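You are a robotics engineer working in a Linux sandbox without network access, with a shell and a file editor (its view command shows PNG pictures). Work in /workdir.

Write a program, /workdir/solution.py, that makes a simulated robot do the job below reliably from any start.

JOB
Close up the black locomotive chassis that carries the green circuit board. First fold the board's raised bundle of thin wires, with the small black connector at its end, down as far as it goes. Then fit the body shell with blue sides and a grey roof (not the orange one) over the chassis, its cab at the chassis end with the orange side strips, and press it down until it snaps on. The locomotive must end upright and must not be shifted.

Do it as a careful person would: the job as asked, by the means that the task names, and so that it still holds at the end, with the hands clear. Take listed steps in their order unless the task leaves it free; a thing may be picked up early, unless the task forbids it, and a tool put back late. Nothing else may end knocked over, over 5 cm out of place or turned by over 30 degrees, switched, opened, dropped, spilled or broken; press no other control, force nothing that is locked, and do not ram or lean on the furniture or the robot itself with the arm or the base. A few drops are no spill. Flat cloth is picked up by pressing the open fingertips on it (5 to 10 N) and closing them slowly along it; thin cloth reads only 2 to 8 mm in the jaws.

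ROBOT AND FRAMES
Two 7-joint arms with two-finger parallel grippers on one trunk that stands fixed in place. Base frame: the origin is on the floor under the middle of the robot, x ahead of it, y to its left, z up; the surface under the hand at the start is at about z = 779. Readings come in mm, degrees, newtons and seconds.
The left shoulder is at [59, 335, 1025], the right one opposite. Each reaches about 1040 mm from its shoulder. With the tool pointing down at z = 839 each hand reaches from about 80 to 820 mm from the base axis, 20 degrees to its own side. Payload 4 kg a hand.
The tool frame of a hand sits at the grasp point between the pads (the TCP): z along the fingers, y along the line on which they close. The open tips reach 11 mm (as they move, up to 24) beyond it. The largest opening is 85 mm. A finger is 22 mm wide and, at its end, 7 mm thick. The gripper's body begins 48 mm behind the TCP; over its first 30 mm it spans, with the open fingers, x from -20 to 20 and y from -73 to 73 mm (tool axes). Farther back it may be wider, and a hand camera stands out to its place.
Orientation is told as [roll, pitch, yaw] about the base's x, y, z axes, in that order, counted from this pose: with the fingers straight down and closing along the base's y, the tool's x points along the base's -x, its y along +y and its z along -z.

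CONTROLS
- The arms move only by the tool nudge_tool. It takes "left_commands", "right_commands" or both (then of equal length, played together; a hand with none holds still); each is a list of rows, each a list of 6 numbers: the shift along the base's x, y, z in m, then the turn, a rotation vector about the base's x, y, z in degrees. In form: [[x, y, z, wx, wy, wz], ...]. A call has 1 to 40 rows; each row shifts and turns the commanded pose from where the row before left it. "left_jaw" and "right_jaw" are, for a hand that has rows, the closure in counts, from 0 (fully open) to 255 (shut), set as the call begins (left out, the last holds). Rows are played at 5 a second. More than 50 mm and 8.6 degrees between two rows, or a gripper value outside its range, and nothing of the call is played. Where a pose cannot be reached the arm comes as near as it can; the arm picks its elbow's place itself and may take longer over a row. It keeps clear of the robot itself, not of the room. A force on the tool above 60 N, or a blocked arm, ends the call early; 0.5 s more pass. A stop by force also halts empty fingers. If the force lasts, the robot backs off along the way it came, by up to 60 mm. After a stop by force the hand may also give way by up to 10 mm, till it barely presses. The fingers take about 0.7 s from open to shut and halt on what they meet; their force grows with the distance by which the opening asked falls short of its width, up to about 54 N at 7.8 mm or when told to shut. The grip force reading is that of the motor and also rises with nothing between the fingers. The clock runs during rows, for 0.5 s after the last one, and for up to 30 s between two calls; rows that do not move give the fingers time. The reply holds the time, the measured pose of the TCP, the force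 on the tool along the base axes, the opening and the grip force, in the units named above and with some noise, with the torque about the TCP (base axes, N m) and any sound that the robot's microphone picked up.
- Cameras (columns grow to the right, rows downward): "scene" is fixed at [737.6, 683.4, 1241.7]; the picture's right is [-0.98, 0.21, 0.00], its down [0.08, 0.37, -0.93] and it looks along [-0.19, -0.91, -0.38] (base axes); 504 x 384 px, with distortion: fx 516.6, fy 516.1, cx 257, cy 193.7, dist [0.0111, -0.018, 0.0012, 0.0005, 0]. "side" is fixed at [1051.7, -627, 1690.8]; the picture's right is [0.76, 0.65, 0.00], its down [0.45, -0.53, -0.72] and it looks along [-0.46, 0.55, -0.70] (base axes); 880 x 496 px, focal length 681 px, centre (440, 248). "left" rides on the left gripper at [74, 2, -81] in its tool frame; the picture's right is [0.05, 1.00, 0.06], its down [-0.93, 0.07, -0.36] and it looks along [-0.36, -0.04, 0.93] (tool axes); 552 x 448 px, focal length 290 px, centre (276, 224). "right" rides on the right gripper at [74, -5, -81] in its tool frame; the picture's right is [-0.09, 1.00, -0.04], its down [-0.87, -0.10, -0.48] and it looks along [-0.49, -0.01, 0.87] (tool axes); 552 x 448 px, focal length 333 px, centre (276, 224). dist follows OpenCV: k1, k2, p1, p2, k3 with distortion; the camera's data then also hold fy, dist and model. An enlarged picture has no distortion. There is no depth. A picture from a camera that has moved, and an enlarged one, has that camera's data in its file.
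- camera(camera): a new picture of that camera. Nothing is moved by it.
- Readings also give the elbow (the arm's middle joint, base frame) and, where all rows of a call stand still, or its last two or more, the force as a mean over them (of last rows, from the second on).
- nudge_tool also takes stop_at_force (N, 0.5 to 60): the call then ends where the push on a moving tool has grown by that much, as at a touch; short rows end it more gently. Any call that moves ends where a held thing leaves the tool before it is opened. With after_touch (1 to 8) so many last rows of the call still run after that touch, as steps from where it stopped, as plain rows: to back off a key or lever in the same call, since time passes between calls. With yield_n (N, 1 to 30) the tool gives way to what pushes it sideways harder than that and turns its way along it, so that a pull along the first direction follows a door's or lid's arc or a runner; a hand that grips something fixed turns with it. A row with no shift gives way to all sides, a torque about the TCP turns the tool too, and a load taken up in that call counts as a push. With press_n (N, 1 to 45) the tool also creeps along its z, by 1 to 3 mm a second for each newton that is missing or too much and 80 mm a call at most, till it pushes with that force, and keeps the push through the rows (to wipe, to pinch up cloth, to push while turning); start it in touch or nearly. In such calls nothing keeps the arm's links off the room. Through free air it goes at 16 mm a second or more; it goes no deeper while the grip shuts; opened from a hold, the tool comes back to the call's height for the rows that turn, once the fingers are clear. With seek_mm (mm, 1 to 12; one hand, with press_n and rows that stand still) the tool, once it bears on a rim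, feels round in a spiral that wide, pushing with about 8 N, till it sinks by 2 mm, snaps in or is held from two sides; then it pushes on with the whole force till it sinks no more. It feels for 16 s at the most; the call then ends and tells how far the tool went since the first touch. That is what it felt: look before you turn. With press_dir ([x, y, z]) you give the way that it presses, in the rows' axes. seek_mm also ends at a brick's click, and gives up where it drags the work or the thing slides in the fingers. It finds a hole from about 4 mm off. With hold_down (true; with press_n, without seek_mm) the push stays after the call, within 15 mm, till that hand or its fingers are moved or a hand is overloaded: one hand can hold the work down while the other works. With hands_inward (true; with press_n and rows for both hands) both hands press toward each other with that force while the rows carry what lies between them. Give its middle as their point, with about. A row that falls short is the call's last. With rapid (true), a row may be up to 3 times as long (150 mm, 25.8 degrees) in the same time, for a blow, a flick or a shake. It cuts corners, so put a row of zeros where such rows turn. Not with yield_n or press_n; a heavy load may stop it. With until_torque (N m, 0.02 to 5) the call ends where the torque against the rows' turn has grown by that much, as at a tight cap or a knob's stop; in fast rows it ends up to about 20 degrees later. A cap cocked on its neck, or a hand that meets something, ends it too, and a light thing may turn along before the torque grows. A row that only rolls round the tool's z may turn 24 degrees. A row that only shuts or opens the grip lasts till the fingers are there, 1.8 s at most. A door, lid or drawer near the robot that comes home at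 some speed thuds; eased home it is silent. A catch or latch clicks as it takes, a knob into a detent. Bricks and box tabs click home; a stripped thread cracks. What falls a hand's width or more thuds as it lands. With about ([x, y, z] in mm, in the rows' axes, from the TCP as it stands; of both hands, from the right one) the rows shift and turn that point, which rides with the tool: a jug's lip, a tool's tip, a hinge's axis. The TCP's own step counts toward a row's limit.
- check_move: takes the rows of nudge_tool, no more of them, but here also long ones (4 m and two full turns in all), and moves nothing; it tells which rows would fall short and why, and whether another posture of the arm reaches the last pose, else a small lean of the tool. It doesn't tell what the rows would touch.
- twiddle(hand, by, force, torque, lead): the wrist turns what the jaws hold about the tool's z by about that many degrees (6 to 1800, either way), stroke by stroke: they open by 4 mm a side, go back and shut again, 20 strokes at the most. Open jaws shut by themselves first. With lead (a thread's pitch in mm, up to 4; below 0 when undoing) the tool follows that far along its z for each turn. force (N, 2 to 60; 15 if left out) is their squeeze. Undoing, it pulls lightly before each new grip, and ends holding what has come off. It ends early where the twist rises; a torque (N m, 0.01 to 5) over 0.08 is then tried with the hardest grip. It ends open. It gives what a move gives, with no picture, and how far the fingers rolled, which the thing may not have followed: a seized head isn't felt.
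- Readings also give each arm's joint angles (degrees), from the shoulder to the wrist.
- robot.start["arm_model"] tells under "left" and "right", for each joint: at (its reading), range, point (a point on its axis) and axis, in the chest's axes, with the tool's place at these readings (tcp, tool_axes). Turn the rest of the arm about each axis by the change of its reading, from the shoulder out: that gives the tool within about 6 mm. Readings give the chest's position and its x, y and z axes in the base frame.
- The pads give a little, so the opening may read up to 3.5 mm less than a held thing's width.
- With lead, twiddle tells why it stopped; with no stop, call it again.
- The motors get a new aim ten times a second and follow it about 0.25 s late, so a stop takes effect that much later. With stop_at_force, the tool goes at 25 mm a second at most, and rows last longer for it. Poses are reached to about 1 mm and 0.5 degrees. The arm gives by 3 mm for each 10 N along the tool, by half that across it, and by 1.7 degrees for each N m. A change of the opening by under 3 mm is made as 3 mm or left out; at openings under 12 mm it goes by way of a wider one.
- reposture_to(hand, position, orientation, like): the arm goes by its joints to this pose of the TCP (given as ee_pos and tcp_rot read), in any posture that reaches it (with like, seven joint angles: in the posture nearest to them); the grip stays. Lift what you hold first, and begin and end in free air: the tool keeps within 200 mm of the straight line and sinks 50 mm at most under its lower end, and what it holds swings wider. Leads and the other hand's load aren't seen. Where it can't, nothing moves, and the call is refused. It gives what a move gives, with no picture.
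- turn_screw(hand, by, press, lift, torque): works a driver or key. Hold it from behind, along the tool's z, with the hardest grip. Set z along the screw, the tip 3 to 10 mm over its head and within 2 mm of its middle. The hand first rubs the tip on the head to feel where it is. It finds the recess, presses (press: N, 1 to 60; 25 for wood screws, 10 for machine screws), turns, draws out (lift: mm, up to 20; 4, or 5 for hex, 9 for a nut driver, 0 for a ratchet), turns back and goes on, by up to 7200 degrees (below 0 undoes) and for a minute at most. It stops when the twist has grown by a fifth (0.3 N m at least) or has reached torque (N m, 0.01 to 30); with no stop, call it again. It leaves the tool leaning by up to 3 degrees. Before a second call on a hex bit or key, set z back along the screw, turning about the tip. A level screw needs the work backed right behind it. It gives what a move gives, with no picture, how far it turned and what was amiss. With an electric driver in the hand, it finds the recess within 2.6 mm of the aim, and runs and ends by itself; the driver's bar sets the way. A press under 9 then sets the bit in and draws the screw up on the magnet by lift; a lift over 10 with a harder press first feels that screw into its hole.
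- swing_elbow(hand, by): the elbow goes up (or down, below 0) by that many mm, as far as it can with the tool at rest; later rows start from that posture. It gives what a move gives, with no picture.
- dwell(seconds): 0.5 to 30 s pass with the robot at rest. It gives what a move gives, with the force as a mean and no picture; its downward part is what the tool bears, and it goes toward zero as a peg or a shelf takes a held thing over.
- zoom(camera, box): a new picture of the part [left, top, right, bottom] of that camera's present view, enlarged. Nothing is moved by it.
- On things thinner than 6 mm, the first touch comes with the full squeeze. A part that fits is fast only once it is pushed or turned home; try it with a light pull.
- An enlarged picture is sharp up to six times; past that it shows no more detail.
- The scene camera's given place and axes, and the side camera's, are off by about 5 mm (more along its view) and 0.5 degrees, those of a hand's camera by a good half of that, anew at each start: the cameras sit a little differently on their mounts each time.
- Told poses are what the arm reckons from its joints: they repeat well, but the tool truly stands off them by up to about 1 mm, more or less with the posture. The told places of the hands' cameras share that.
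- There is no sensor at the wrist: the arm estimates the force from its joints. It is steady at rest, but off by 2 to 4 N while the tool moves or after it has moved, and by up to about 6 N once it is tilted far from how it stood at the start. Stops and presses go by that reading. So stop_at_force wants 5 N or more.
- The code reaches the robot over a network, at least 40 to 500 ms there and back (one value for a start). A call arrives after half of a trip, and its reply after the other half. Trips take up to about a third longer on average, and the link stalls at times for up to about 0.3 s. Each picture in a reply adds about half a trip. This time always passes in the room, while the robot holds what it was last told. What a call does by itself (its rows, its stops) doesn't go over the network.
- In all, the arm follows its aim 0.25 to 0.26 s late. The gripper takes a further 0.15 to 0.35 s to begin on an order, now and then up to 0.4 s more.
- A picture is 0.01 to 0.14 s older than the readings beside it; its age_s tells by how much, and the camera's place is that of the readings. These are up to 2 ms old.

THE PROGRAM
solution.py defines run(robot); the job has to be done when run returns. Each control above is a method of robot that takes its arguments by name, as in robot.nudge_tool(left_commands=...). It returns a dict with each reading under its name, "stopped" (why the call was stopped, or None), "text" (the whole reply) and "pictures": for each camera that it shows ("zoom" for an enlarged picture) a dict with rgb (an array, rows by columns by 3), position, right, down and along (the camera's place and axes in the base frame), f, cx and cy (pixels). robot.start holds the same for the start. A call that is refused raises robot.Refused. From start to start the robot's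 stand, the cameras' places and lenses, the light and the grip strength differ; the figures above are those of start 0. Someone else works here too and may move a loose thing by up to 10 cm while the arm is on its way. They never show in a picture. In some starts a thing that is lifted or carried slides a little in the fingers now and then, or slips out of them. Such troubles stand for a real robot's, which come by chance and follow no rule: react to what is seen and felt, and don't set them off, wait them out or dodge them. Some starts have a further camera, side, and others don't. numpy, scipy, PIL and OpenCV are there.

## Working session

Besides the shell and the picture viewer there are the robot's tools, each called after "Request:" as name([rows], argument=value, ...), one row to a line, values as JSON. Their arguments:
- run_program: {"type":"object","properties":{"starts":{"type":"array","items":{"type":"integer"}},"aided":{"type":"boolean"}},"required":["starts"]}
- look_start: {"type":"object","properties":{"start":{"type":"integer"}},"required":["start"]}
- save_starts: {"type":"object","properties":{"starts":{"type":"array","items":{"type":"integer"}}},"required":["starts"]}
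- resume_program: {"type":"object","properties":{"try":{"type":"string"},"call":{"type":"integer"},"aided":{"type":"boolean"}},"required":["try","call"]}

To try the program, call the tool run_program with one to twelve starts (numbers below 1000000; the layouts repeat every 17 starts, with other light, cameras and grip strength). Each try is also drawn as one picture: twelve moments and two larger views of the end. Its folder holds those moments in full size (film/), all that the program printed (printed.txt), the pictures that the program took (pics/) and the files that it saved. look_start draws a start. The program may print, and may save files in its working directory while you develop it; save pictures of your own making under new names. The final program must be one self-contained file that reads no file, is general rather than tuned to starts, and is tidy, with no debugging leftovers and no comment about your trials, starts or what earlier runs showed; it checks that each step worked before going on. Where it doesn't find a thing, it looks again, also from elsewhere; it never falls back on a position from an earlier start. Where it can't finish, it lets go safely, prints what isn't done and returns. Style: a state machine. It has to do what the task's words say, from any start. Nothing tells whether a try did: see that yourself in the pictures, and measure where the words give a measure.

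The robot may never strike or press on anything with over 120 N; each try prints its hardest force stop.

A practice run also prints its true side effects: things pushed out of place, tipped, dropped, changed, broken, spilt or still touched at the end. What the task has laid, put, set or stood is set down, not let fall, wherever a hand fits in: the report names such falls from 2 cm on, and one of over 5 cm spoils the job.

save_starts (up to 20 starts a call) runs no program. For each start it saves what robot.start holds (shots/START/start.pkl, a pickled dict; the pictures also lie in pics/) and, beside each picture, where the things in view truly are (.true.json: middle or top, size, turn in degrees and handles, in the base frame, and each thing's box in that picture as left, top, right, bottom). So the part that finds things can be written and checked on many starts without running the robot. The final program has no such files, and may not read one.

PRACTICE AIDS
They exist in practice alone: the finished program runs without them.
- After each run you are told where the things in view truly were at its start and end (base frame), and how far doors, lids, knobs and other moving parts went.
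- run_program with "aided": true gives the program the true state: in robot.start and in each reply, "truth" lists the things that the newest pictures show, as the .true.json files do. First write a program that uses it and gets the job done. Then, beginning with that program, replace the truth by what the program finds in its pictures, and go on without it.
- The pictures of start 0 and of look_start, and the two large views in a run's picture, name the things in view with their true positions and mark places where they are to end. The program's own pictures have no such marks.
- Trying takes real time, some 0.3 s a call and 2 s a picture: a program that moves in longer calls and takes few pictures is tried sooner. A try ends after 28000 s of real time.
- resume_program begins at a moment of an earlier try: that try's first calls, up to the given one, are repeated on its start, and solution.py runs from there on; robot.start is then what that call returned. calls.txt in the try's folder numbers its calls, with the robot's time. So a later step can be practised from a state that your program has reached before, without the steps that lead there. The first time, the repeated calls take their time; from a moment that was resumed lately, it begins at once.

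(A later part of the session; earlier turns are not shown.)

```bash
cd /workdir && mkdir -p dev && cat > dev/common.py <<'E'
import pickle, json, glob, os, numpy as np
def truth(n):
    out={}
    for f in glob.glob(f'/workdir/shots/{n}/pics/*.true.json'):
        for t in json.load(open(f))['things']:
            out.setdefault(t['name'],t)
    return out
def start(n):
    return pickle.load(open(f'/workdir/shots/{n}/start.pkl','rb'))
E
python3 - <<'E'
import sys; sys.path.insert(0,'dev')
from common import *
for n in range(17):
    t=truth(n); s=start(n)
    print('==',n, s['left_ee_pos'], s['right_ee_pos'], s['left_tcp_rot'], s['chest position'], list(s['pictures']))
    for k in ['locomotive chassis','blue spare shell','harness socket','sound decoder','steel probe','five-pin plug']:
        x=dict(t.get(k,{})); x.pop('box',0); x.pop('name',0)
        print('   ',k,x)
    print('   ',[k for k in t if k not in truth(0)])
E
```

```text
== 0 [497.0, 220.1, 1058.0] [415.9, -196.6, 1094.5] [-0.1, 0.0, 0.0] [-0.2, 0.2, 1024.9] ['scene', 'right', 'left', 'side']
    locomotive chassis {'centre': [749.0, 14.0, 819.0], 'size': [208.0, 36.0, 43.0], 'yaw': -72.0, 'tilt': 0, 'foot_top_z': [797.0, 841.0]}
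    blue spare shell {'centre': [574.0, -80.0, 797.0], 'size': [184.0, 35.0, 36.0], 'yaw': -83.0, 'tilt': 0, 'foot_top_z': [779.0, 815.0]}
    harness socket {'centre': [732.0, 75.0, 856.0], 'handles': [[732.0, 77.0, 857.0]], 'moves': 'turns', 'axis': [0.98, 0.13, 0.15], 'pivot': [733.0, 70.0, 854.0], 'now': -25.0, 'shut_open': [-25.0, 90.0]}
    sound decoder {'centre': [749.0, 16.0, 839.0], 'size': [73.0, 17.0, 10.0], 'yaw': -72.0, 'tilt': 0, 'foot_top_z': [834.0, 844.0]}
    steel probe {'centre': [675.0, -39.0, 782.0], 'size': [157.0, 6.0, 5.0], 'yaw': -81.0, 'tilt': 0, 'foot_top_z': [779.0, 785.0]}
    five-pin plug {'centre': [767.0, 69.0, 837.0], 'size': [8.0, 3.0, 10.0], 'yaw': -55.0, 'tilt': 56, 'foot_top_z': [832.0, 842.0]}
    []
== 1 [414.4, 199.2, 1120.8] [429.8, -162.8, 1093.2] [0.0, 0.0, 0.0] [0.1, -0.1, 1024.7] ['scene', 'right', 'left', 'side']
    locomotive chassis {'centre': [650.0, 38.0, 814.0], 'size': [208.0, 36.0, 43.0], 'yaw': -80.0, 'tilt': 0, 'foot_top_z': [793.0, 836.0]}
    blue spare shell {'centre': [453.0, -21.0, 792.0], 'size': [184.0, 35.0, 36.0], 'yaw': -96.0, 'tilt': 0, 'foot_top_z': [774.0, 810.0]}
    harness socket {'centre': [641.0, 102.0, 851.0], 'handles': [[641.0, 103.0, 852.0]], 'moves': 'turns', 'axis': [0.99, 0.0, 0.15], 'pivot': [642.0, 97.0, 849.0], 'now': -25.0, 'shut_open': [-25.0, 90.0]}
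    sound decoder {'centre': [650.0, 41.0, 834.0], 'size': [73.0, 17.0, 10.0], 'yaw': -80.0, 'tilt': 0, 'foot_top_z': [829.0, 840.0]}
    steel probe {'centre': [539.0, -22.0, 777.0], 'size': [159.0, 6.0, 5.0], 'yaw': -117.0, 'tilt': 0, 'foot_top_z': [774.0, 780.0]}
    five-pin plug {'centre': [675.0, 90.0, 833.0], 'size': [8.0, 3.0, 10.0], 'yaw': -63.0, 'tilt': 56, 'foot_top_z': [828.0, 838.0]}
    ['wire harness', 'rear coupler', 'rear truck swivel', 'rear truck', 'front truck swivel', 'rear truck leading wheelset']
== 2 [477.0, 260.3, 1065.7] [447.6, -106.9, 1083.5] [0.0, 0.0, 0.0] [0.2, -0.1, 1024.8] ['scene', 'right', 'left', 'side']
    locomotive chassis {'centre': [645.0, 38.0, 821.0], 'size': [208.0, 36.0, 43.0], 'yaw': -75.0, 'tilt': 0, 'foot_top_z': [800.0, 843.0]}
    blue spare shell {'centre': [462.0, -35.0, 799.0], 'size': [184.0, 35.0, 36.0], 'yaw': -80.0, 'tilt': 0, 'foot_top_z': [782.0, 817.0]}
    harness socket {'centre': [631.0, 100.0, 858.0], 'handles': [[631.0, 101.0, 859.0]], 'moves': 'turns', 'axis': [0.99, 0.08, 0.15], 'pivot': [632.0, 95.0, 856.0], 'now': -25.0, 'shut_open': [-25.0, 90.0]}
    sound decoder {'centre': [645.0, 40.0, 841.0], 'size': [73.0, 17.0, 10.0], 'yaw': -75.0, 'tilt': 0, 'foot_top_z': [836.0, 847.0]}
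    steel probe {'centre': [563.0, 40.0, 784.0], 'size': [162.0, 6.0, 5.0], 'yaw': -53.0, 'tilt': 0, 'foot_top_z': [782.0, 787.0]}
    five-pin plug {'centre': [666.0, 92.0, 840.0], 'size': [8.0, 3.0, 10.0], 'yaw': -58.0, 'tilt': 56, 'foot_top_z': [835.0, 845.0]}
    ['wire harness', 'rear truck swivel', 'rear truck', 'locomotive shell']
== 3 [413.7, 200.2, 1113.1] [445.6, -112.9, 1111.1] [0.0, 0.0, 0.0] [0.1, 0.1, 1024.7] ['scene', 'right', 'left', 'side']
    locomotive chassis {'centre': [669.0, 17.0, 822.0], 'size': [208.0, 36.0, 43.0], 'yaw': -79.0, 'tilt': 0, 'foot_top_z': [801.0, 844.0]}
    blue spare shell {'centre': [474.0, -39.0, 800.0], 'size': [184.0, 35.0, 36.0], 'yaw': -96.0, 'tilt': 0, 'foot_top_z': [783.0, 818.0]}
    harness socket {'centre': [659.0, 80.0, 859.0], 'handles': [[659.0, 82.0, 860.0]], 'moves': 'turns', 'axis': [0.99, 0.01, 0.15], 'pivot': [659.0, 76.0, 857.0], 'now': -25.0, 'shut_open': [-25.0, 90.0]}
    sound decoder {'centre': [668.0, 20.0, 842.0], 'size': [73.0, 17.0, 10.0], 'yaw': -79.0, 'tilt': 0, 'foot_top_z': [837.0, 848.0]}
    steel probe {'centre': [570.0, -6.0, 785.0], 'size': [161.0, 6.0, 5.0], 'yaw': -70.0, 'tilt': 0, 'foot_top_z': [783.0, 788.0]}
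    five-pin plug {'centre': [693.0, 70.0, 841.0], 'size': [8.0, 3.0, 10.0], 'yaw': -62.0, 'tilt': 56, 'foot_top_z': [836.0, 846.0]}
    ['wire harness', 'rear truck swivel', 'rear truck']
== 4 [460.9, 287.6, 1043.9] [445.1, -113.6, 1088.1] [-0.1, 0.0, 0.1] [-0.2, 0.1, 1025.0] ['scene', 'right', 'left', 'side']
    locomotive chassis {'centre': [652.0, 98.0, 821.0], 'size': [208.0, 36.0, 43.0], 'yaw': -71.0, 'tilt': 0, 'foot_top_z': [800.0, 843.0]}
    blue spare shell {'centre': [463.0, 10.0, 799.0], 'size': [184.0, 35.0, 36.0], 'yaw': -88.0, 'tilt': 0, 'foot_top_z': [781.0, 817.0]}
    harness socket {'centre': [634.0, 159.0, 858.0], 'handles': [[633.0, 161.0, 859.0]], 'moves': 'turns', 'axis': [0.98, 0.14, 0.15], 'pivot': [635.0, 154.0, 856.0], 'now': -25.0, 'shut_open': [-25.0, 90.0]}
    sound decoder {'centre': [651.0, 100.0, 841.0], 'size': [73.0, 17.0, 10.0], 'yaw': -71.0, 'tilt': 0, 'foot_top_z': [836.0, 847.0]}
    steel probe {'centre': [580.0, 130.0, 784.0], 'size': [157.0, 6.0, 5.0], 'yaw': -59.0, 'tilt': 0, 'foot_top_z': [781.0, 787.0]}
    five-pin plug {'centre': [669.0, 153.0, 840.0], 'size': [8.0, 3.0, 10.0], 'yaw': -54.0, 'tilt': 56, 'foot_top_z': [835.0, 845.0]}
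    ['wire harness', 'front truck swivel']
== 5 [466.3, 279.4, 1087.4] [512.0, -180.9, 1028.4] [0.0, -0.1, 0.1] [-0.1, -0.1, 1024.8] ['scene', 'right', 'left', 'side']
    locomotive chassis {'centre': [756.0, 17.0, 818.0], 'size': [208.0, 36.0, 43.0], 'yaw': -79.0, 'tilt': 0, 'foot_top_z': [796.0, 840.0]}
    blue spare shell {'centre': [549.0, -44.0, 796.0], 'size': [184.0, 35.0, 36.0], 'yaw': -75.0, 'tilt': 0, 'foot_top_z': [778.0, 814.0]}
    harness socket {'centre': [746.0, 80.0, 855.0], 'handles': [[746.0, 82.0, 856.0]], 'moves': 'turns', 'axis': [0.99, 0.0, 0.15], 'pivot': [747.0, 75.0, 853.0], 'now': -25.0, 'shut_open': [-25.0, 90.0]}
    sound decoder {'centre': [755.0, 20.0, 838.0], 'size': [73.0, 17.0, 10.0], 'yaw': -79.0, 'tilt': 0, 'foot_top_z': [833.0, 843.0]}
    steel probe {'centre': [645.0, -2.0, 781.0], 'size': [163.0, 6.0, 6.0], 'yaw': -70.0, 'tilt': 0, 'foot_top_z': [778.0, 784.0]}
    five-pin plug {'centre': [780.0, 69.0, 836.0], 'size': [8.0, 3.0, 10.0], 'yaw': -62.0, 'tilt': 56, 'foot_top_z': [831.0, 841.0]}
    ['wire harness', 'rear coupler', 'rear truck swivel', 'rear truck', 'front truck swivel', 'boxed speaker']
== 6 [475.8, 261.3, 1058.3] [438.9, -137.8, 1125.0] [0.1, -0.1, -0.1] [-0.0, -0.2, 1024.8] ['scene', 'right', 'left', 'side']
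    locomotive chassis {'centre': [821.0, 17.0, 820.0], 'size': [208.0, 36.0, 43.0], 'yaw': -71.0, 'tilt': 0, 'foot_top_z': [798.0, 841.0]}
    blue spare shell {'centre': [626.0, -77.0, 798.0], 'size': [184.0, 35.0, 36.0], 'yaw': -56.0, 'tilt': 0, 'foot_top_z': [780.0, 815.0]}
    harness socket {}
    sound decoder {}
    steel probe {}
    five-pin plug {}
    ['wire harness', 'throttle speed knob']
== 7 [420.2, 186.9, 1104.0] [506.3, -198.0, 1043.8] [0.0, 0.1, 0.0] [-0.2, -0.0, 1024.9] ['scene', 'right', 'left', 'side']
    locomotive chassis {'centre': [614.0, 32.0, 826.0], 'size': [208.0, 36.0, 43.0], 'yaw': -77.0, 'tilt': 0, 'foot_top_z': [805.0, 848.0]}
    blue spare shell {'centre': [424.0, -44.0, 804.0], 'size': [184.0, 35.0, 36.0], 'yaw': -85.0, 'tilt': 0, 'foot_top_z': [786.0, 822.0]}
    harness socket {'centre': [603.0, 95.0, 863.0], 'handles': [[603.0, 97.0, 864.0]], 'moves': 'turns', 'axis': [0.99, 0.04, 0.15], 'pivot': [604.0, 90.0, 861.0], 'now': -25.0, 'shut_open': [-25.0, 90.0]}
    sound decoder {'centre': [614.0, 35.0, 846.0], 'size': [73.0, 17.0, 10.0], 'yaw': -77.0, 'tilt': 0, 'foot_top_z': [841.0, 851.0]}
    steel probe {'centre': [541.0, 76.0, 789.0], 'size': [163.0, 6.0, 5.0], 'yaw': -72.0, 'tilt': 0, 'foot_top_z': [786.0, 791.0]}
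    five-pin plug {'centre': [637.0, 85.0, 844.0], 'size': [8.0, 3.0, 10.0], 'yaw': -60.0, 'tilt': 56, 'foot_top_z': [839.0, 849.0]}
    ['wire harness', 'rear coupler', 'rear truck swivel', 'rear truck', 'boxed speaker', 'front truck swivel']
== 8 [413.3, 201.5, 1129.8] [414.0, -200.2, 1106.6] [0.0, 0.0, 0.0] [0.1, 0.2, 1024.8] ['scene', 'right', 'left', 'side']
    locomotive chassis {'centre': [796.0, -9.0, 824.0], 'size': [208.0, 36.0, 43.0], 'yaw': -78.0, 'tilt': 0, 'foot_top_z': [802.0, 845.0]}
    blue spare shell {'centre': [599.0, -74.0, 802.0], 'size': [184.0, 35.0, 36.0], 'yaw': -71.0, 'tilt': 0, 'foot_top_z': [784.0, 819.0]}
    harness socket {}
    sound decoder {}
    steel probe {}
    five-pin plug {}
    ['wire harness']
== 9 [491.2, 232.8, 1028.3] [428.9, -165.1, 1094.6] [-0.1, -0.1, 0.1] [-0.2, 0.1, 1024.7] ['scene', 'right', 'left', 'side']
    locomotive chassis {'centre': [613.0, 57.0, 819.0], 'size': [208.0, 36.0, 43.0], 'yaw': -77.0, 'tilt': 0, 'foot_top_z': [797.0, 840.0]}
    blue spare shell {}
    harness socket {'centre': [601.0, 120.0, 856.0], 'handles': [[601.0, 122.0, 856.0]], 'moves': 'turns', 'axis': [0.99, 0.05, 0.15], 'pivot': [601.0, 115.0, 853.0], 'now': -25.0, 'shut_open': [-25.0, 90.0]}
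    sound decoder {'centre': [612.0, 60.0, 838.0], 'size': [73.0, 17.0, 10.0], 'yaw': -77.0, 'tilt': 0, 'foot_top_z': [833.0, 844.0]}
    steel probe {'centre': [545.0, 96.0, 781.0], 'size': [162.0, 6.0, 6.0], 'yaw': -68.0, 'tilt': 0, 'foot_top_z': [779.0, 784.0]}
    five-pin plug {'centre': [635.0, 111.0, 837.0], 'size': [8.0, 3.0, 10.0], 'yaw': -60.0, 'tilt': 56, 'foot_top_z': [832.0, 842.0]}
    ['wire harness', 'front truck swivel', 'locomotive shell', 'wedge foam cradle']
== 10 [466.8, 278.6, 1020.1] [440.9, -131.4, 1052.5] [0.1, -0.1, 0.1] [0.1, 0.3, 1024.9] ['scene', 'right', 'left', 'side']
    locomotive chassis {'centre': [658.0, 75.0, 814.0], 'size': [208.0, 36.0, 43.0], 'yaw': -74.0, 'tilt': 0, 'foot_top_z': [793.0, 836.0]}
    blue spare shell {'centre': [461.0, -16.0, 792.0], 'size': [184.0, 35.0, 36.0], 'yaw': -61.0, 'tilt': 0, 'foot_top_z': [775.0, 810.0]}
    harness socket {'centre': [642.0, 137.0, 851.0], 'handles': [[642.0, 139.0, 852.0]], 'moves': 'turns', 'axis': [0.98, 0.1, 0.15], 'pivot': [643.0, 133.0, 849.0], 'now': -25.0, 'shut_open': [-25.0, 90.0]}
    sound decoder {'centre': [657.0, 78.0, 834.0], 'size': [73.0, 17.0, 10.0], 'yaw': -74.0, 'tilt': 0, 'foot_top_z': [829.0, 840.0]}
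    steel probe {}
    five-pin plug {'centre': [677.0, 130.0, 833.0], 'size': [8.0, 3.0, 10.0], 'yaw': -56.0, 'tilt': 56, 'foot_top_z': [828.0, 838.0]}
    ['wire harness', 'locomotive shell']
== 11 [411.8, 204.0, 1107.4] [521.3, -153.1, 1015.2] [0.0, 0.0, -0.1] [0.0, 0.1, 1024.9] ['scene', 'right', 'left', 'side']
    locomotive chassis {'centre': [676.0, 85.0, 810.0], 'size': [208.0, 36.0, 43.0], 'yaw': -71.0, 'tilt': 0, 'foot_top_z': [789.0, 832.0]}
    blue spare shell {'centre': [495.0, -19.0, 788.0], 'size': [184.0, 35.0, 36.0], 'yaw': -81.0, 'tilt': 0, 'foot_top_z': [770.0, 806.0]}
    harness socket {'centre': [658.0, 146.0, 847.0], 'handles': [[657.0, 147.0, 848.0]], 'moves': 'turns', 'axis': [0.98, 0.14, 0.15], 'pivot': [659.0, 141.0, 845.0], 'now': -25.0, 'shut_open': [-25.0, 90.0]}
    sound decoder {'centre': [675.0, 87.0, 830.0], 'size': [73.0, 17.0, 10.0], 'yaw': -71.0, 'tilt': 0, 'foot_top_z': [825.0, 836.0]}
    steel probe {'centre': [563.0, 96.0, 773.0], 'size': [162.0, 6.0, 5.0], 'yaw': -86.0, 'tilt': 0, 'foot_top_z': [770.0, 776.0]}
    five-pin plug {'centre': [693.0, 140.0, 829.0], 'size': [8.0, 3.0, 10.0], 'yaw': -54.0, 'tilt': 56, 'foot_top_z': [824.0, 834.0]}
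    ['wire harness', 'rear truck swivel', 'rear truck', 'boxed speaker', 'front truck swivel']
== 12 [467.4, 451.2, 1033.8] [375.3, -25.6, 1059.8] [0.0, 0.0, 0.0] [-0.0, 0.2, 1024.8] ['scene', 'right', 'left', 'side']
    locomotive chassis {'centre': [656.0, 171.0, 813.0], 'size': [208.0, 36.0, 43.0], 'yaw': -70.0, 'tilt': 0, 'foot_top_z': [792.0, 835.0]}
    blue spare shell {'centre': [479.0, 83.0, 791.0], 'size': [184.0, 35.0, 36.0], 'yaw': -66.0, 'tilt': 0, 'foot_top_z': [773.0, 809.0]}
    harness socket {'centre': [637.0, 232.0, 850.0], 'handles': [[637.0, 233.0, 851.0]], 'moves': 'turns', 'axis': [0.98, 0.16, 0.15], 'pivot': [638.0, 227.0, 848.0], 'now': -25.0, 'shut_open': [-25.0, 90.0]}
    sound decoder {}
    steel probe {'centre': [537.0, 140.0, 776.0], 'size': [162.0, 6.0, 5.0], 'yaw': -50.0, 'tilt': 0, 'foot_top_z': [773.0, 779.0]}
    five-pin plug {'centre': [672.0, 227.0, 832.0], 'size': [8.0, 3.0, 10.0], 'yaw': -53.0, 'tilt': 56, 'foot_top_z': [827.0, 837.0]}
    ['wire harness', 'mixing cup', 'throttle speed knob', 'locomotive shell']
== 13 [468.2, 416.2, 1078.7] [375.5, -22.9, 1015.9] [0.0, 0.1, -0.2] [-0.1, -0.0, 1024.8] ['scene', 'right', 'left', 'side']
    locomotive chassis {'centre': [663.0, 141.0, 811.0], 'size': [208.0, 36.0, 43.0], 'yaw': -70.0, 'tilt': 0, 'foot_top_z': [790.0, 833.0]}
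    blue spare shell {'centre': [488.0, 39.0, 789.0], 'size': [184.0, 35.0, 36.0], 'yaw': -50.0, 'tilt': 0, 'foot_top_z': [772.0, 807.0]}
    harness socket {'centre': [643.0, 202.0, 848.0], 'handles': [[643.0, 204.0, 849.0]], 'moves': 'turns', 'axis': [0.97, 0.17, 0.15], 'pivot': [644.0, 197.0, 846.0], 'now': -25.0, 'shut_open': [-25.0, 90.0]}
    sound decoder {'centre': [662.0, 144.0, 831.0], 'size': [73.0, 17.0, 10.0], 'yaw': -70.0, 'tilt': 0, 'foot_top_z': [826.0, 837.0]}
    steel probe {'centre': [551.0, 112.0, 774.0], 'size': [160.0, 6.0, 5.0], 'yaw': -93.0, 'tilt': 0, 'foot_top_z': [772.0, 777.0]}
    five-pin plug {'centre': [678.0, 197.0, 830.0], 'size': [8.0, 3.0, 10.0], 'yaw': -52.0, 'tilt': 56, 'foot_top_z': [825.0, 835.0]}
    ['wire harness', 'throttle speed knob', 'mixing cup', 'rear truck swivel', 'rear truck']
== 14 [410.4, 206.6, 1118.4] [493.2, -227.7, 1059.4] [0.0, 0.0, 0.0] [0.0, 0.1, 1024.9] ['scene', 'right', 'left', 'side']
    locomotive chassis {'centre': [726.0, -25.0, 824.0], 'size': [208.0, 36.0, 43.0], 'yaw': -83.0, 'tilt': 0, 'foot_top_z': [803.0, 846.0]}
    blue spare shell {'centre': [525.0, -70.0, 802.0], 'size': [184.0, 35.0, 36.0], 'yaw': -66.0, 'tilt': 0, 'foot_top_z': [784.0, 820.0]}
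    harness socket {'centre': [720.0, 39.0, 861.0], 'handles': [[720.0, 40.0, 862.0]], 'moves': 'turns', 'axis': [0.99, -0.06, 0.15], 'pivot': [720.0, 34.0, 859.0], 'now': -25.0, 'shut_open': [-25.0, 90.0]}
    sound decoder {'centre': [725.0, -22.0, 844.0], 'size': [73.0, 17.0, 10.0], 'yaw': -83.0, 'tilt': 0, 'foot_top_z': [839.0, 850.0]}
    steel probe {'centre': [635.0, 1.0, 787.0], 'size': [159.0, 6.0, 5.0], 'yaw': -116.0, 'tilt': 0, 'foot_top_z': [784.0, 790.0]}
    five-pin plug {'centre': [754.0, 25.0, 843.0], 'size': [8.0, 3.0, 10.0], 'yaw': -66.0, 'tilt': 56, 'foot_top_z': [838.0, 848.0]}
    ['wire harness', 'rear coupler', 'rear truck', 'boxed speaker', 'front truck swivel']
== 15 [410.2, 207.8, 1109.4] [450.6, -91.4, 1055.2] [0.0, -0.1, 0.0] [-0.0, 0.1, 1024.7] ['scene', 'right', 'left', 'side']
    locomotive chassis {'centre': [641.0, 74.0, 811.0], 'size': [208.0, 36.0, 43.0], 'yaw': -74.0, 'tilt': 0, 'foot_top_z': [789.0, 832.0]}
    blue spare shell {'centre': [455.0, -12.0, 789.0], 'size': [184.0, 35.0, 36.0], 'yaw': -72.0, 'tilt': 0, 'foot_top_z': [771.0, 806.0]}
    harness socket {'centre': [626.0, 136.0, 848.0], 'handles': [[625.0, 138.0, 848.0]], 'moves': 'turns', 'axis': [0.98, 0.1, 0.15], 'pivot': [626.0, 132.0, 845.0], 'now': -25.0, 'shut_open': [-25.0, 90.0]}
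    sound decoder {'centre': [640.0, 77.0, 831.0], 'size': [73.0, 17.0, 10.0], 'yaw': -74.0, 'tilt': 0, 'foot_top_z': [825.0, 836.0]}
    steel probe {'centre': [541.0, 26.0, 774.0], 'size': [162.0, 6.0, 6.0], 'yaw': -88.0, 'tilt': 0, 'foot_top_z': [771.0, 776.0]}
    five-pin plug {'centre': [661.0, 129.0, 829.0], 'size': [8.0, 3.0, 10.0], 'yaw': -57.0, 'tilt': 56, 'foot_top_z': [824.0, 834.0]}
    ['wire harness', 'rear coupler', 'rear truck', 'boxed speaker']
== 16 [395.5, 234.6, 1107.8] [455.1, -68.0, 1033.4] [0.0, 0.0, 0.0] [-0.1, -0.2, 1025.0] ['scene', 'right', 'left', 'side']
    locomotive chassis {'centre': [638.0, 79.0, 825.0], 'size': [208.0, 36.0, 43.0], 'yaw': -74.0, 'tilt': 0, 'foot_top_z': [804.0, 847.0]}
    blue spare shell {'centre': [444.0, -18.0, 803.0], 'size': [184.0, 35.0, 36.0], 'yaw': -74.0, 'tilt': 0, 'foot_top_z': [785.0, 821.0]}
    harness socket {'centre': [623.0, 141.0, 862.0], 'handles': [[623.0, 142.0, 863.0]], 'moves': 'turns', 'axis': [0.98, 0.09, 0.15], 'pivot': [624.0, 136.0, 860.0], 'now': -25.0, 'shut_open': [-25.0, 90.0]}
    sound decoder {'centre': [637.0, 82.0, 845.0], 'size': [73.0, 17.0, 10.0], 'yaw': -74.0, 'tilt': 0, 'foot_top_z': [840.0, 850.0]}
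    steel probe {'centre': [554.0, 105.0, 788.0], 'size': [158.0, 6.0, 5.0], 'yaw': -105.0, 'tilt': 0, 'foot_top_z': [785.0, 791.0]}
    five-pin plug {'centre': [658.0, 133.0, 843.0], 'size': [8.0, 3.0, 10.0], 'yaw': -57.0, 'tilt': 56, 'foot_top_z': [838.0, 848.0]}
    ['wire harness', 'rear truck swivel', 'rear coupler', 'rear truck', 'front truck swivel', 'boxed speaker']
```

```bash
cd /workdir && python3 - <<'E'
import sys; sys.path.insert(0,'dev')
from common import *
from PIL import Image
import numpy as np
for n in range(17):
    s=start(n)
    for c in ['left','right']:
        p=s['pictures'][c]
        print(n,c,np.round(p['position']-np.array(s[c+'_ee_pos']),1),p['right'].round(2),p['along'].round(2),p['f'],p['rgb'].shape,p.get('dist'))
    for c in ['scene','side']:
        if c in s['pictures']:
            p=s['pictures'][c]
            print(n,c,p['position'],p['along'].round(2),p['f'],p['rgb'].shape,p.get('dist'))
W=Image.new('RGB',(504*4,384*3))
for i in range(12):
    im=Image.fromarray(start(i+1)['pictures']['scene']['rgb'])
    W.paste(im.resize((504,384)),(504*(i%4),384*(i//4)))
W.save('dev/m_scene.png')
E
```

```text
0 left [-74.1   3.1  81.7] [-0.05  1.   -0.06] [ 0.36 -0.04 -0.93] 289.7 (448, 552, 3) None
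0 right [-74.1  -4.2  81.1] [0.09 1.   0.04] [ 0.49 -0.01 -0.87] 332.6 (448, 552, 3) None
0 scene [ 737.6  683.4 1241.7] [-0.19 -0.91 -0.38] 516.6 (384, 504, 3) [ 0.0111 -0.018   0.0012  0.0005  0.    ]
0 side [1051.7 -627.  1690.8] [-0.46  0.55 -0.7 ] 681.4 (496, 880, 3) None
1 left [-74.6  -0.3  83.9] [-0.06  1.    0.03] [ 0.38  0.05 -0.92] 318.0 (448, 552, 3) None
1 right [-81.7   1.9  86.2] [0.03 1.   0.05] [ 0.35  0.04 -0.94] 341.5 (448, 552, 3) None
1 scene [ 748.5  624.4 1240.5] [-0.36 -0.83 -0.42] 532.2 (384, 504, 3) [ 0.0309 -0.0072 -0.0011  0.0026  0.    ]
1 side [ 769.4 -384.5 1487.5] [-0.39  0.57 -0.73] 603.8 (496, 880, 3) None
2 left [-83.8  -4.1  83.4] [0.1  1.   0.01] [ 0.38 -0.02 -0.92] 293.2 (448, 552, 3) None
2 right [-83.8   1.4  86. ] [ 0.09  1.   -0.03] [ 0.48 -0.07 -0.87] 314.9 (448, 552, 3) None
2 scene [ 768.5 -940.  1254.9] [-0.31  0.9  -0.29] 526.9 (384, 504, 3) [0.0465 0.0009 0.     0.0004 0.    ]
2 side [ 705.8  495.4 1538.9] [-0.25 -0.62 -0.75] 681.4 (496, 880, 3) None
3 left [-83.5   5.   84.6] [-0.06  1.   -0.02] [ 0.45  0.01 -0.89] 299.8 (448, 552, 3) None
3 right [-74.1  -1.3  82.9] [-0.01  1.    0.01] [ 0.37  0.01 -0.93] 290.1 (448, 552, 3) None
3 scene [  72.5  654.  1107.3] [ 0.48 -0.86 -0.17] 532.2 (384, 504, 3) [ 0.0422 -0.0094 -0.001   0.001   0.    ]
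3 side [ 742.1  506.1 1481. ] [-0.33 -0.65 -0.69] 681.4 (496, 880, 3) None
4 left [-83.    0.7  85. ] [-0.05  1.   -0.06] [ 0.49 -0.03 -0.87] 319.2 (448, 552, 3) None
4 right [-82.5   1.1  80.2] [-0.01  1.    0.06] [ 0.39  0.06 -0.92] 338.3 (448, 552, 3) None
4 scene [ 873.5 -481.9 1185.1] [-0.58  0.74 -0.36] 511.4 (384, 504, 3) [ 0.0377 -0.0086  0.      0.0005  0.    ]
4 side [ 856.   500.1 1430.7] [-0.5  -0.58 -0.64] 681.4 (496, 880, 3) None
5 left [-74.4   3.8  83.1] [ 0.12  0.99 -0.01] [ 0.45 -0.06 -0.89] 346.3 (448, 552, 3) None
5 right [-84.1   0.6  86.5] [ 0.03  1.   -0.04] [ 0.37 -0.05 -0.93] 333.4 (448, 552, 3) None
5 scene [ 951.   660.7 1119.6] [-0.52 -0.82 -0.23] 506.4 (384, 504, 3) [ 0.0605 -0.0288  0.0003 -0.0005  0.    ]
5 side [ 744.5 -553.6 1369.7] [-0.29  0.77 -0.57] 651.6 (496, 880, 3) None
6 left [-79.6  -3.9  86.3] [0.07 1.   0.02] [ 0.46 -0.02 -0.89] 283.3 (448, 552, 3) None
6 right [-77.1   2.7  85.1] [-0.08  1.    0.04] [ 0.47  0.07 -0.88] 284.8 (448, 552, 3) None
6 scene [ 725.1 -686.1 1099.4] [-0.15  0.97 -0.19] 528.1 (384, 504, 3) [ 0.0366 -0.0195 -0.0023  0.0008  0.    ]
6 side [ 575.6  746.5 1371. ] [ 0.13 -0.87 -0.47] 681.4 (496, 880, 3) None
7 left [-74.4  -0.7  80.6] [-0.06  0.99 -0.09] [ 0.45 -0.06 -0.89] 345.5 (448, 552, 3) None
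7 right [-77.7   5.6  80.4] [-0.03  1.    0.  ] [ 0.44  0.01 -0.9 ] 323.6 (448, 552, 3) None
7 scene [ 186.6 -679.  1102.6] [ 0.3   0.94 -0.16] 537.5 (384, 504, 3) [0.0084 0.0066 0.0004 0.0015 0.    ]
7 side [ 350.4  516.2 1470.5] [ 0.08 -0.68 -0.73] 681.4 (496, 880, 3) None
8 left [-79.5   1.4  82.7] [-0.11  0.99  0.01] [ 0.41  0.06 -0.91] 285.5 (448, 552, 3) None
8 right [-81.3   4.4  80. ] [0.05 1.   0.03] [ 0.37  0.01 -0.93] 309.5 (448, 552, 3) None
8 scene [ 860.9 -693.8 1163.3] [-0.38  0.88 -0.28] 516.6 (384, 504, 3) [ 0.0178 -0.0169  0.001   0.      0.    ]
8 side [ 871.4  335.1 1598.9] [-0.42 -0.42 -0.8 ] 599.5 (496, 880, 3) None
9 left [-76.9  -0.3  82.2] [ 0.03  1.   -0.03] [ 0.5  -0.04 -0.86] 313.4 (448, 552, 3) None
9 right [-76.9   1.1  80.3] [0.06 0.99 0.08] [ 0.4   0.05 -0.91] 280.9 (448, 552, 3) None
9 scene [ 881.5 -497.5 1135.6] [-0.6   0.74 -0.29] 516.6 (384, 504, 3) [ 0.0548 -0.0147 -0.0001  0.0002  0.    ]
9 side [ 793.5  315.8 1517.8] [-0.48 -0.42 -0.77] 624.6 (496, 880, 3) None
10 left [-75.4  -1.   84.9] [-0.08  1.    0.02] [ 0.42  0.05 -0.91] 304.9 (448, 552, 3) None
10 right [-82.7  -2.4  80.4] [-0.05  1.    0.  ] [ 0.49  0.02 -0.87] 316.6 (448, 552, 3) None
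10 scene [ 650.3 -634.4 1081.1] [-0.28  0.94 -0.18] 526.9 (384, 504, 3) [ 0.0155 -0.0052  0.0001 -0.0003  0.    ]
10 side [ 827.5  494.7 1447.3] [-0.45 -0.6  -0.67] 681.4 (496, 880, 3) None
11 left [-80.6   4.1  82.1] [-0.07  1.    0.02] [ 0.36  0.04 -0.93] 282.2 (448, 552, 3) None
11 right [-82.2  -1.4  83.5] [-0.11  0.99  0.01] [ 0.42  0.05 -0.91] 302.6 (448, 552, 3) None
11 scene [  86.7  605.9 1144.6] [ 0.52 -0.82 -0.25] 511.4 (384, 504, 3) [ 0.0251  0.0001  0.0002 -0.0012  0.    ]
11 side [ 751.1  394.8 1522.7] [-0.36 -0.49 -0.8 ] 629.1 (496, 880, 3) None
12 left [-77.    2.9  82.3] [-0.03  1.    0.06] [ 0.36  0.06 -0.93] 324.5 (448, 552, 3) None
12 right [-80.2  -5.3  80.2] [-0.01  1.    0.06] [ 0.49  0.06 -0.87] 338.6 (448, 552, 3) None
12 scene [ 663.1 -487.1 1174.5] [-0.31  0.89 -0.34] 521.7 (384, 504, 3) [ 0.0239 -0.0175 -0.0004 -0.0015  0.    ]
12 side [ 725.6  731.8 1454.6] [-0.28 -0.73 -0.63] 681.4 (496, 880, 3) None
13 left [-81.5  -2.5  82.7] [0.06 0.99 0.09] [ 0.39  0.05 -0.92] 298.7 (448, 552, 3) None
13 right [-79.    2.7  79.9] [0.08 1.   0.04] [ 0.44 -0.   -0.9 ] 282.7 (448, 552, 3) None
13 scene [ 925.5 -389.5 1139.6] [-0.62  0.72 -0.32] 521.7 (384, 504, 3) [ 0.0727 -0.0185 -0.0007 -0.0015  0.    ]
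13 side [ 768.8  677.6 1484.3] [-0.34 -0.68 -0.65] 681.4 (496, 880, 3) None
14 left [-80.6  -1.7  81.8] [-0.12  0.99  0.02] [ 0.37  0.06 -0.93] 309.1 (448, 552, 3) None
14 right [-78.5   1.8  86.6] [ 0.01  1.   -0.04] [ 0.36 -0.04 -0.93] 345.9 (448, 552, 3) None
14 scene [ 298.4 -687.9 1188.7] [ 0.29  0.91 -0.28] 521.7 (384, 504, 3) [ 0.0084 -0.0018  0.0005 -0.0012  0.    ]
14 side [ 740.1  581.7 1343.7] [-0.31 -0.79 -0.53] 681.4 (496, 880, 3) None
15 left [-81.6  -3.5  83. ] [-0.05  1.   -0.08] [ 0.45 -0.05 -0.89] 285.3 (448, 552, 3) None
15 right [-82.9   5.3  81.2] [0.07 1.   0.07] [ 0.4   0.03 -0.91] 281.2 (448, 552, 3) None
15 scene [ 598.9  724.9 1230.1] [-0.18 -0.9  -0.39] 526.9 (384, 504, 3) [-0.0012  0.0154  0.0016  0.0001  0.    ]
15 side [ 357.9 -453.5 1481.2] [ 0.09  0.72 -0.69] 681.4 (496, 880, 3) None
16 left [-78.6   3.2  83.7] [ 0.04  1.   -0.02] [ 0.49 -0.04 -0.87] 337.8 (448, 552, 3) None
16 right [-77.3  -0.4  82. ] [-0.08  1.   -0.03] [ 0.36 -0.   -0.93] 295.6 (448, 552, 3) None
16 scene [ 927.8 -423.3 1206.2] [-0.66  0.64 -0.38] 532.2 (384, 504, 3) [ 0.0618 -0.0191  0.0002  0.0011  0.    ]
16 side [ 732.   608.2 1408.3] [-0.33 -0.72 -0.61] 681.4 (496, 880, 3) None
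```

View /workdir/dev/m_scene.png

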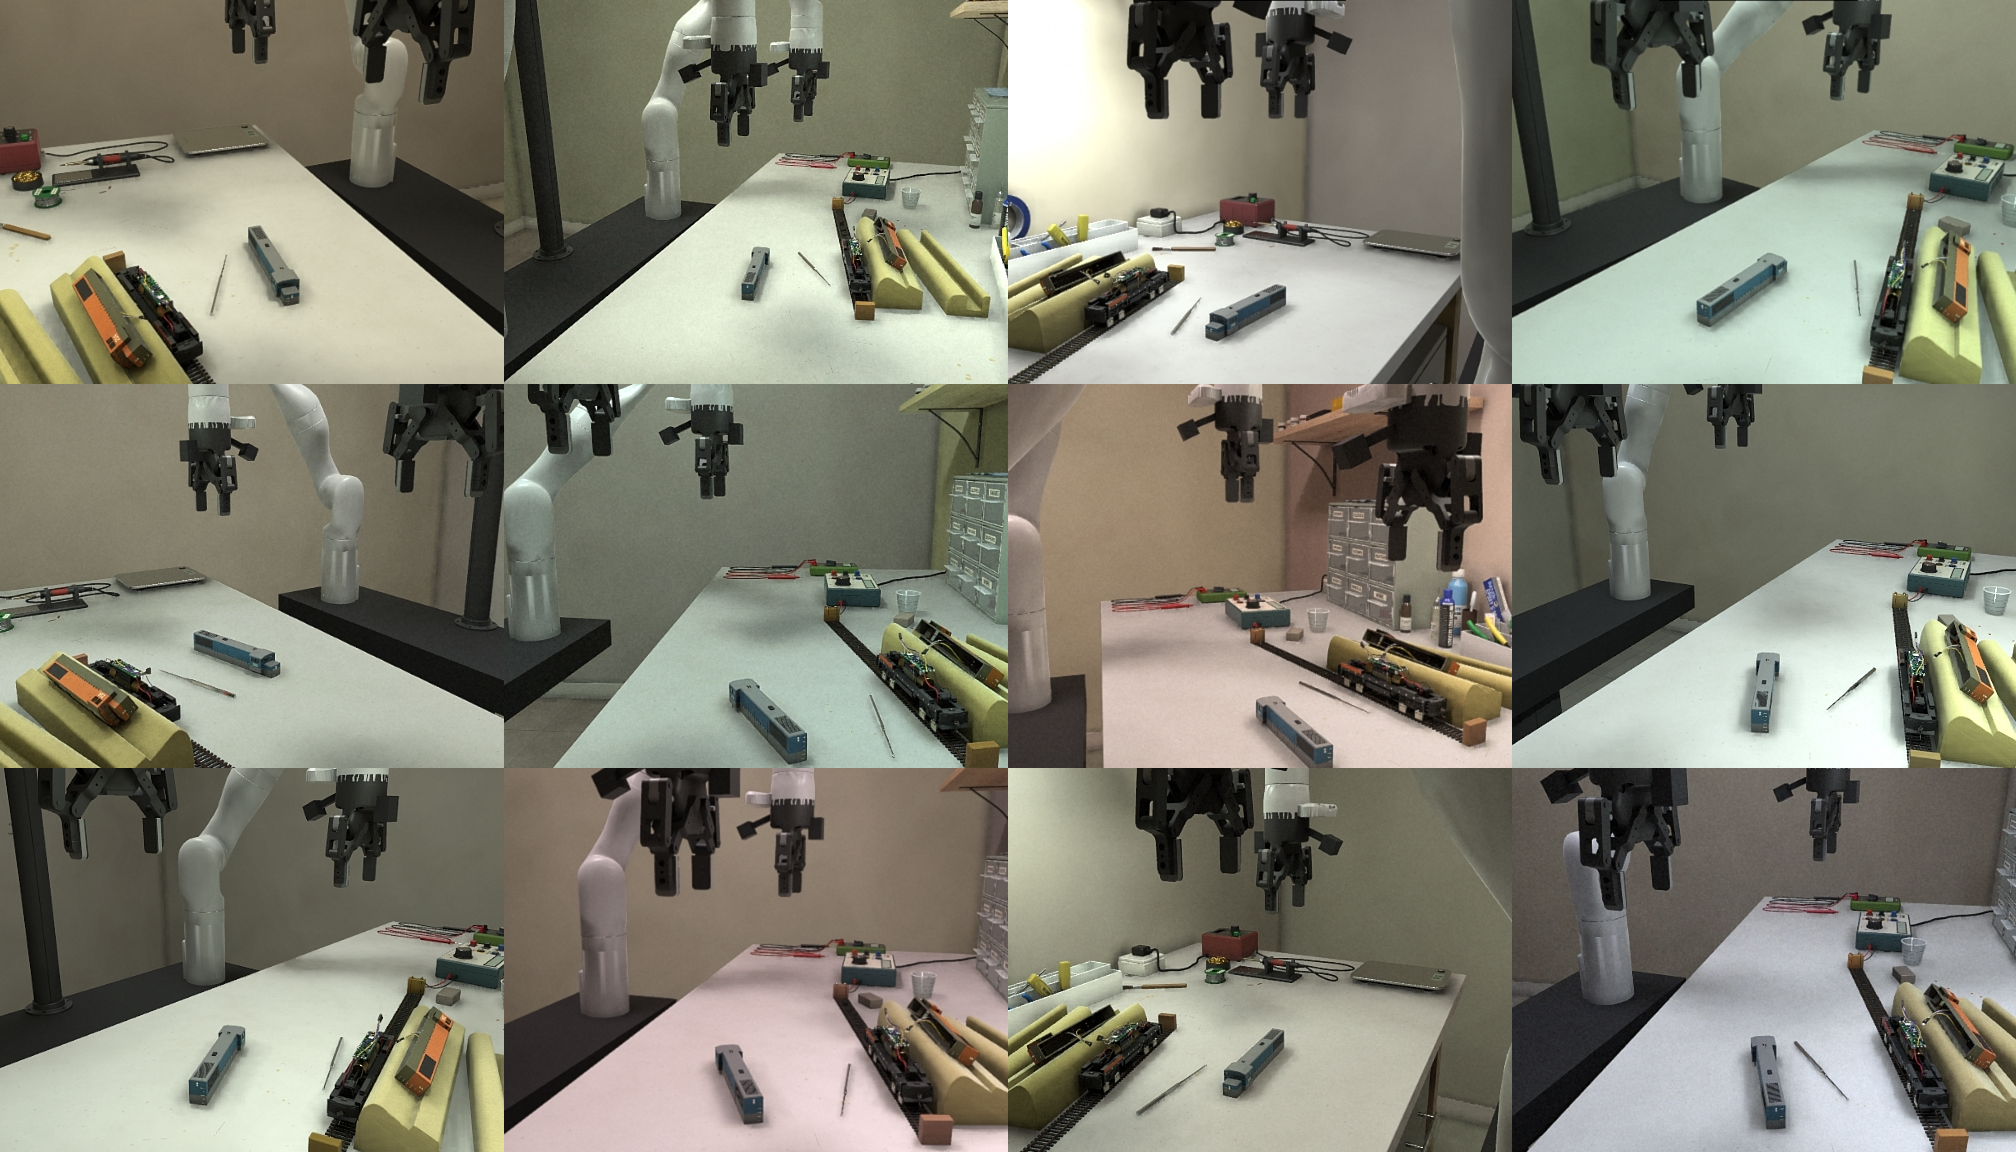

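```bash
cd /workdir && python3 - <<'E'
import sys; sys.path.insert(0,'dev')
from common import *
from collections import defaultdict
acc=defaultdict(lambda: defaultdict(list)); ex={}
for n in range(17):
    t=truth(n)
    c=t['locomotive chassis']; yaw=np.radians(c['yaw']+180)
    R=np.array([[np.cos(yaw),-np.sin(yaw),0],[np.sin(yaw),np.cos(yaw),0],[0,0,1]])
    o=np.array(c['centre'])
    for k,v in t.items():
        ex[k]=v
        for key in ['centre','pivot']:
            if key in v: acc[k][key].append(R.T@(np.array(v[key])-o))
        if 'axis' in v: acc[k]['axis'].append(R.T@np.array(v['axis']))
        if 'handles' in v: acc[k]['handle'].append(R.T@(np.array(v['handles'][0])-o))
        if 'now' in v: acc[k]['now'].append([v['now']])
        if 'foot_top_z' in v: acc[k]['ft'].append(np.array(v['foot_top_z'])-o[2])
for k,v in acc.items():
    print(k, {a:b for a,b in ex[k].items() if a in('size','shut_open','tilt','moves')})
    for key,l in v.items():
        print('     ',key,len(l),np.mean(l,0).round(2),np.std(l,0).round(2))
E
```

```text
locomotive chassis {'size': [208.0, 36.0, 43.0], 'tilt': 0}
      centre 17 [0. 0. 0.] [0. 0. 0.]
      ft 17 [-21.35  21.76] [0.48 0.42]
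harness socket {'moves': 'turns', 'shut_open': [-25.0, 90.0]}
      centre 15 [63.84 -2.5  37.  ] [0.33 0.44 0.  ]
      pivot 15 [59.01 -1.96 34.87] [0.55 0.53 0.34]
      axis 15 [-0.18 -0.97  0.15] [0.01 0.   0.  ]
      handle 15 [65.44 -2.72 37.87] [0.52 0.49 0.34]
      now 15 [-25.] [0.]
blue spare shell {'size': [184.0, 35.0, 36.0], 'tilt': 0}
      centre 16 [-27.72 204.94 -22.  ] [7.11 6.45 0.  ]
      ft 16 [-39.75  -4.19] [0.43 0.39]
front truck {'moves': 'turns', 'shut_open': [0.0, 4.0]}
      centre 15 [ 69.6   -0.09 -12.73] [0.35 0.47 0.44]
      pivot 15 [66.83 -0.12 -9.73] [0.45 0.49 0.44]
      axis 15 [-0. -1.  0.] [0.01 0.   0.  ]
      now 15 [0.] [0.]
roller stand {'size': [13.0, 27.0, 13.0], 'tilt': 0}
      centre 14 [ -9.06   0.17 -30.43] [78.86  0.64  0.49]
      ft 14 [-37.14 -24.14] [0.35 0.35]
red track feeder {}
      centre 5 [455.79 -16.67 -30.  ] [0.55 2.28 0.  ]
five-pin plug {'size': [8.0, 3.0, 10.0], 'tilt': 56}
      centre 15 [ 46.9  -33.89  18.6 ] [0.49 0.34 0.49]
      ft 15 [13.6 23.6] [0.49 0.49]
black track feeder {}
      centre 3 [454.24 -32.54 -29.33] [0.15 2.6  0.47]
headlight lead {}
      centre 6 [ 51.33 -60.16  28.83] [0.8  0.34 0.37]
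sound decoder {'size': [73.0, 17.0, 10.0], 'tilt': 0}
      centre 14 [ 2.81  0.02 19.93] [0.48 0.42 0.26]
      ft 14 [14.86 25.57] [0.35 0.49]
track cleaning block {'size': [50.0, 30.0, 20.0], 'tilt': 0}
      centre 6 [340.98 -74.64 -29.5 ] [11.95 16.88  0.5 ]
      ft 6 [-39.5 -19.5] [0.5 0.5]
motor flywheel {'moves': 'turns', 'shut_open': [0.0, 360.0]}
      centre 14 [ 5.1  -0.    4.57] [0.3  0.31 0.49]
      pivot 14 [1.05 0.1  4.57] [0.12 0.48 0.49]
      axis 14 [-1.  0.  0.] [0.   0.01 0.  ]
      handle 14 [-24.95  -0.09   4.57] [0.3  0.45 0.49]
      now 14 [0.] [0.]
steel probe {'size': [158.0, 6.0, 5.0], 'tilt': 0}
      centre 14 [ 18.37  91.9  -37.07] [31.53 22.46  0.26]
      ft 14 [-39.79 -34.21] [0.41 0.41]
rear lamp lead {}
      centre 9 [ 28.36 -60.41  22.89] [0.66 0.35 0.31]
speaker lead {}
      centre 6 [ 25.74 -65.78  24.5 ] [0.88 0.11 0.5 ]
wire harness {'moves': 'turns', 'shut_open': [-100.0, 0.0]}
      centre 16 [51.05 -1.97 30.75] [0.43 0.45 0.43]
      pivot 16 [41.58 -2.06 27.56] [0.43 0.42 0.5 ]
      axis 16 [-0. -1.  0.] [0.01 0.   0.  ]
      handle 16 [59.02 -1.99 34.81] [0.51 0.52 0.39]
      now 16 [-40.] [0.]
rear coupler {'moves': 'turns', 'shut_open': [0.0, 18.0]}
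      centre 6 [-106.69    0.29  -12.17] [0.2  0.76 0.37]
      pivot 6 [-98.65   0.27 -12.17] [0.09 0.61 0.37]
      axis 6 [0. 0. 1.] [0. 0. 0.]
      now 6 [0.] [0.]
rear truck swivel {'moves': 'turns', 'shut_open': [0.0, 9.0]}
      centre 8 [-61.55   0.    -9.  ] [0.48 0.8  0.  ]
      pivot 8 [-61.55   0.    -9.62] [0.48 0.8  0.48]
      axis 8 [0. 0. 1.] [0. 0. 0.]
      now 8 [0.] [0.]
rear truck {'moves': 'turns', 'shut_open': [0.0, 4.0]}
      centre 10 [-64.05   0.25 -13.1 ] [0.31 0.56 0.3 ]
      pivot 10 [-6.152e+01  4.000e-02 -9.700e+00] [0.44 0.73 0.46]
      axis 10 [-0. -1.  0.] [0.01 0.   0.  ]
      handle 10 [-61.57  13.26 -16.7 ] [0.26 0.61 0.46]
      now 10 [0.] [0.]
front truck swivel {'moves': 'turns', 'shut_open': [0.0, 9.0]}
      centre 8 [66.87 -0.07 -9.12] [0.34 0.48 0.33]
      pivot 8 [ 66.87  -0.07 -10.  ] [0.34 0.48 0.  ]
      axis 8 [0. 0. 1.] [0. 0. 0.]
      now 8 [0.] [0.]
rear truck leading wheelset {'moves': 'turns', 'shut_open': [0.0, 360.0]}
      centre 1 [-45.71  -0.06 -18.  ] [0. 0. 0.]
      pivot 1 [-45.71  -0.06 -18.  ] [0. 0. 0.]
      axis 1 [ 0.01 -1.    0.  ] [0. 0. 0.]
      now 1 [0.] [0.]
locomotive shell {'size': [184.0, 35.0, 36.0], 'tilt': 121}
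      centre 4 [ 30.38 -70.13  24.75] [0.6  0.23 0.43]
      ft 4 [-2.25 51.5 ] [0.43 0.5 ]
boxed speaker {'size': [48.0, 18.0, 11.0], 'tilt': 59}
      centre 6 [-35.95 -75.66  18.  ] [0.42 0.36 0.  ]
      ft 6 [ 6.83 29.67] [0.37 0.47]
throttle speed knob {'moves': 'turns', 'shut_open': [0.0, 270.0]}
      centre 3 [551.95 -70.18  15.67] [0.83 3.64 0.47]
      pivot 3 [551.95 -70.18   6.33] [0.83 3.64 0.47]
      axis 3 [ 0.  0. -1.] [0. 0. 0.]
      handle 3 [551.95 -70.18  17.33] [0.83 3.64 0.47]
      now 3 [0.] [0.]
wedge foam cradle {}
      centre 1 [ 30.65 -58.39 -15.  ] [0. 0. 0.]
mixing cup {'size': [52.0, 51.0, 50.0], 'tilt': 0}
      centre 2 [ 402.96 -147.2   -14.  ] [29.74 17.38  0.  ]
      ft 2 [-39.5  11. ] [0.5 0. ]
```

```bash
cd /workdir && cat > dev/lib_head.py <<'E'
import pickle, time
import numpy as np
from scipy.spatial.transform import Rotation as Rot

R0 = np.diag([-1.0, 1.0, -1.0])
def rot_of(rpy): return Rot.from_euler('xyz', rpy, degrees=True).as_matrix() @ R0
def Rz(a): return Rot.from_euler('z', a, degrees=True).as_matrix()
class Bot:
    def __init__(s, robot):
        s.r = robot; s.last = robot.start; s.truth = {}; s.note(robot.start); s.shots = []
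        s.cmd = {h: s.pose(h) for h in ('left', 'right')}
    def note(s, rep):
        if 'left_ee_pos' in rep: s.last = rep
        for t in rep.get('truth', []) if isinstance(rep.get('truth', []), list) else rep['truth'].get('things', []):
            s.truth[t['name']] = t
        return rep
    def pose(s, h): return np.array(s.last[h + '_ee_pos'], float), rot_of(s.last[h + '_tcp_rot'])
    def rows(s, h, p, R, step=40, astep=8):
        p0, Ra = s.pose(h)
        d = np.array(p, float) - p0; w = Rot.from_matrix(R @ Ra.T).as_rotvec(degrees=True)
        n = int(max(1, np.ceil(np.linalg.norm(d) / step), np.ceil(np.linalg.norm(w) / astep)))
        return [[*(d / n / 1000), *(w / n)] for _ in range(n)]
    def go(s, h, p, R=None, jaw=None, step=40, astep=8, **kw):
        if R is None: R = s.pose(h)[1]
        rows = [[float(v) for v in r] for r in s.rows(h, p, R, step, astep)]
        for i in range(0, len(rows), 40):
            a = {h + '_commands': rows[i:i + 40]}
            if jaw is not None: a[h + '_jaw'] = jaw
            rep = s.note(s.r.nudge_tool(**a, **kw))
            if rep['stopped']: print('STOP', rep['stopped']); break
        print('go', h, np.round(p, 1), '->', rep[h + '_ee_pos'], rep[h + '_tcp_rot'], 'F', rep[h + '_force'], 'w', rep[h + '_width'], 't', rep['time'], list(rep.get('pictures', {})))
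        return rep
    def cam(s, c, tag=''):
        rep = s.note(s.r.camera(camera=c)); p = rep['pictures'][c]; s.keep(tag, c, p); return p
    def zoom(s, c, box, tag=''):
        rep = s.note(s.r.zoom(camera=c, box=[int(round(v)) for v in box])); p = rep['pictures']['zoom']; s.keep(tag, c + '_zoom', p); return p
    def keep(s, tag, c, p):
        s.shots.append(dict(tag=tag, cam=c, pic=p, truth=dict(s.truth), read={k: v for k, v in s.last.items() if k not in ('pictures', 'truth', 'text')}))
    def save(s, name='shots.pkl'): pickle.dump(s.shots, open(name, 'wb'))
def project(p, X):
    d = np.asarray(X, float) - p['position']
    z = d @ p['along']
    return np.stack([p['cx'] + p['f'] * (d @ p['right']) / z, p['cy'] + p['f'] * (d @ p['down']) / z], -1)
def box_at(p, X, w):
    u, v = project(p, X); H, W = p['rgb'].shape[:2]; h = w * H / W
    u = np.clip(u, w / 2, W - w / 2); v = np.clip(v, h / 2, H - h / 2)
    return [u - w / 2, v - h / 2, u + w / 2, v + h / 2]
E
cat dev/lib_head.py > solution.py; cat >> solution.py <<'E'
def run(robot):
    b = Bot(robot)
    print(type(robot.start['truth']), list(b.truth))
    ch = b.truth['locomotive chassis']; sh = b.truth['blue spare shell']
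    C = np.array(ch['centre']); A = Rz(ch['yaw'] + 180); S = np.array(sh['centre']); B = Rz(sh['yaw'] + 180)
    t = time.time()
    rep = b.go('right', S + [0, 0, 110], rot_of([0, 0, sh['yaw'] + 90]))
    print(rep['text'], time.time() - t)
    p = b.cam('right', 'shell')
    for x in (-60, 0, 60):
        z = b.zoom('right', box_at(p, S + B @ [x, 0, 0], 150), 'shell')
    print({k: (v if k != 'rgb' else v.shape) for k, v in z.items()})
    b.go('right', C + A @ [0, 0, 110], rot_of([0, 0, ch['yaw'] + 90]))
    p = b.cam('right', 'chassis')
    for x in (-70, 0, 70):
        b.zoom('right', box_at(p, C + A @ [x, 0, 0], 150), 'chassis')
    b.go('right', C + A @ [20, 70, 90], Rz(ch['yaw'] + 90) @ rot_of([0, -30, 0]))
    p = b.cam('right', 'chassis_side')
    for x in (-70, 0, 70):
        b.zoom('right', box_at(p, C + A @ [x, 0, 5], 150), 'chassis_side')
    rep = robot.check_move(right_commands=[[0.3, 0, 0, 0, 0, 0]])
    print(rep)
    b.save()
E
```

```text
(no output)
```

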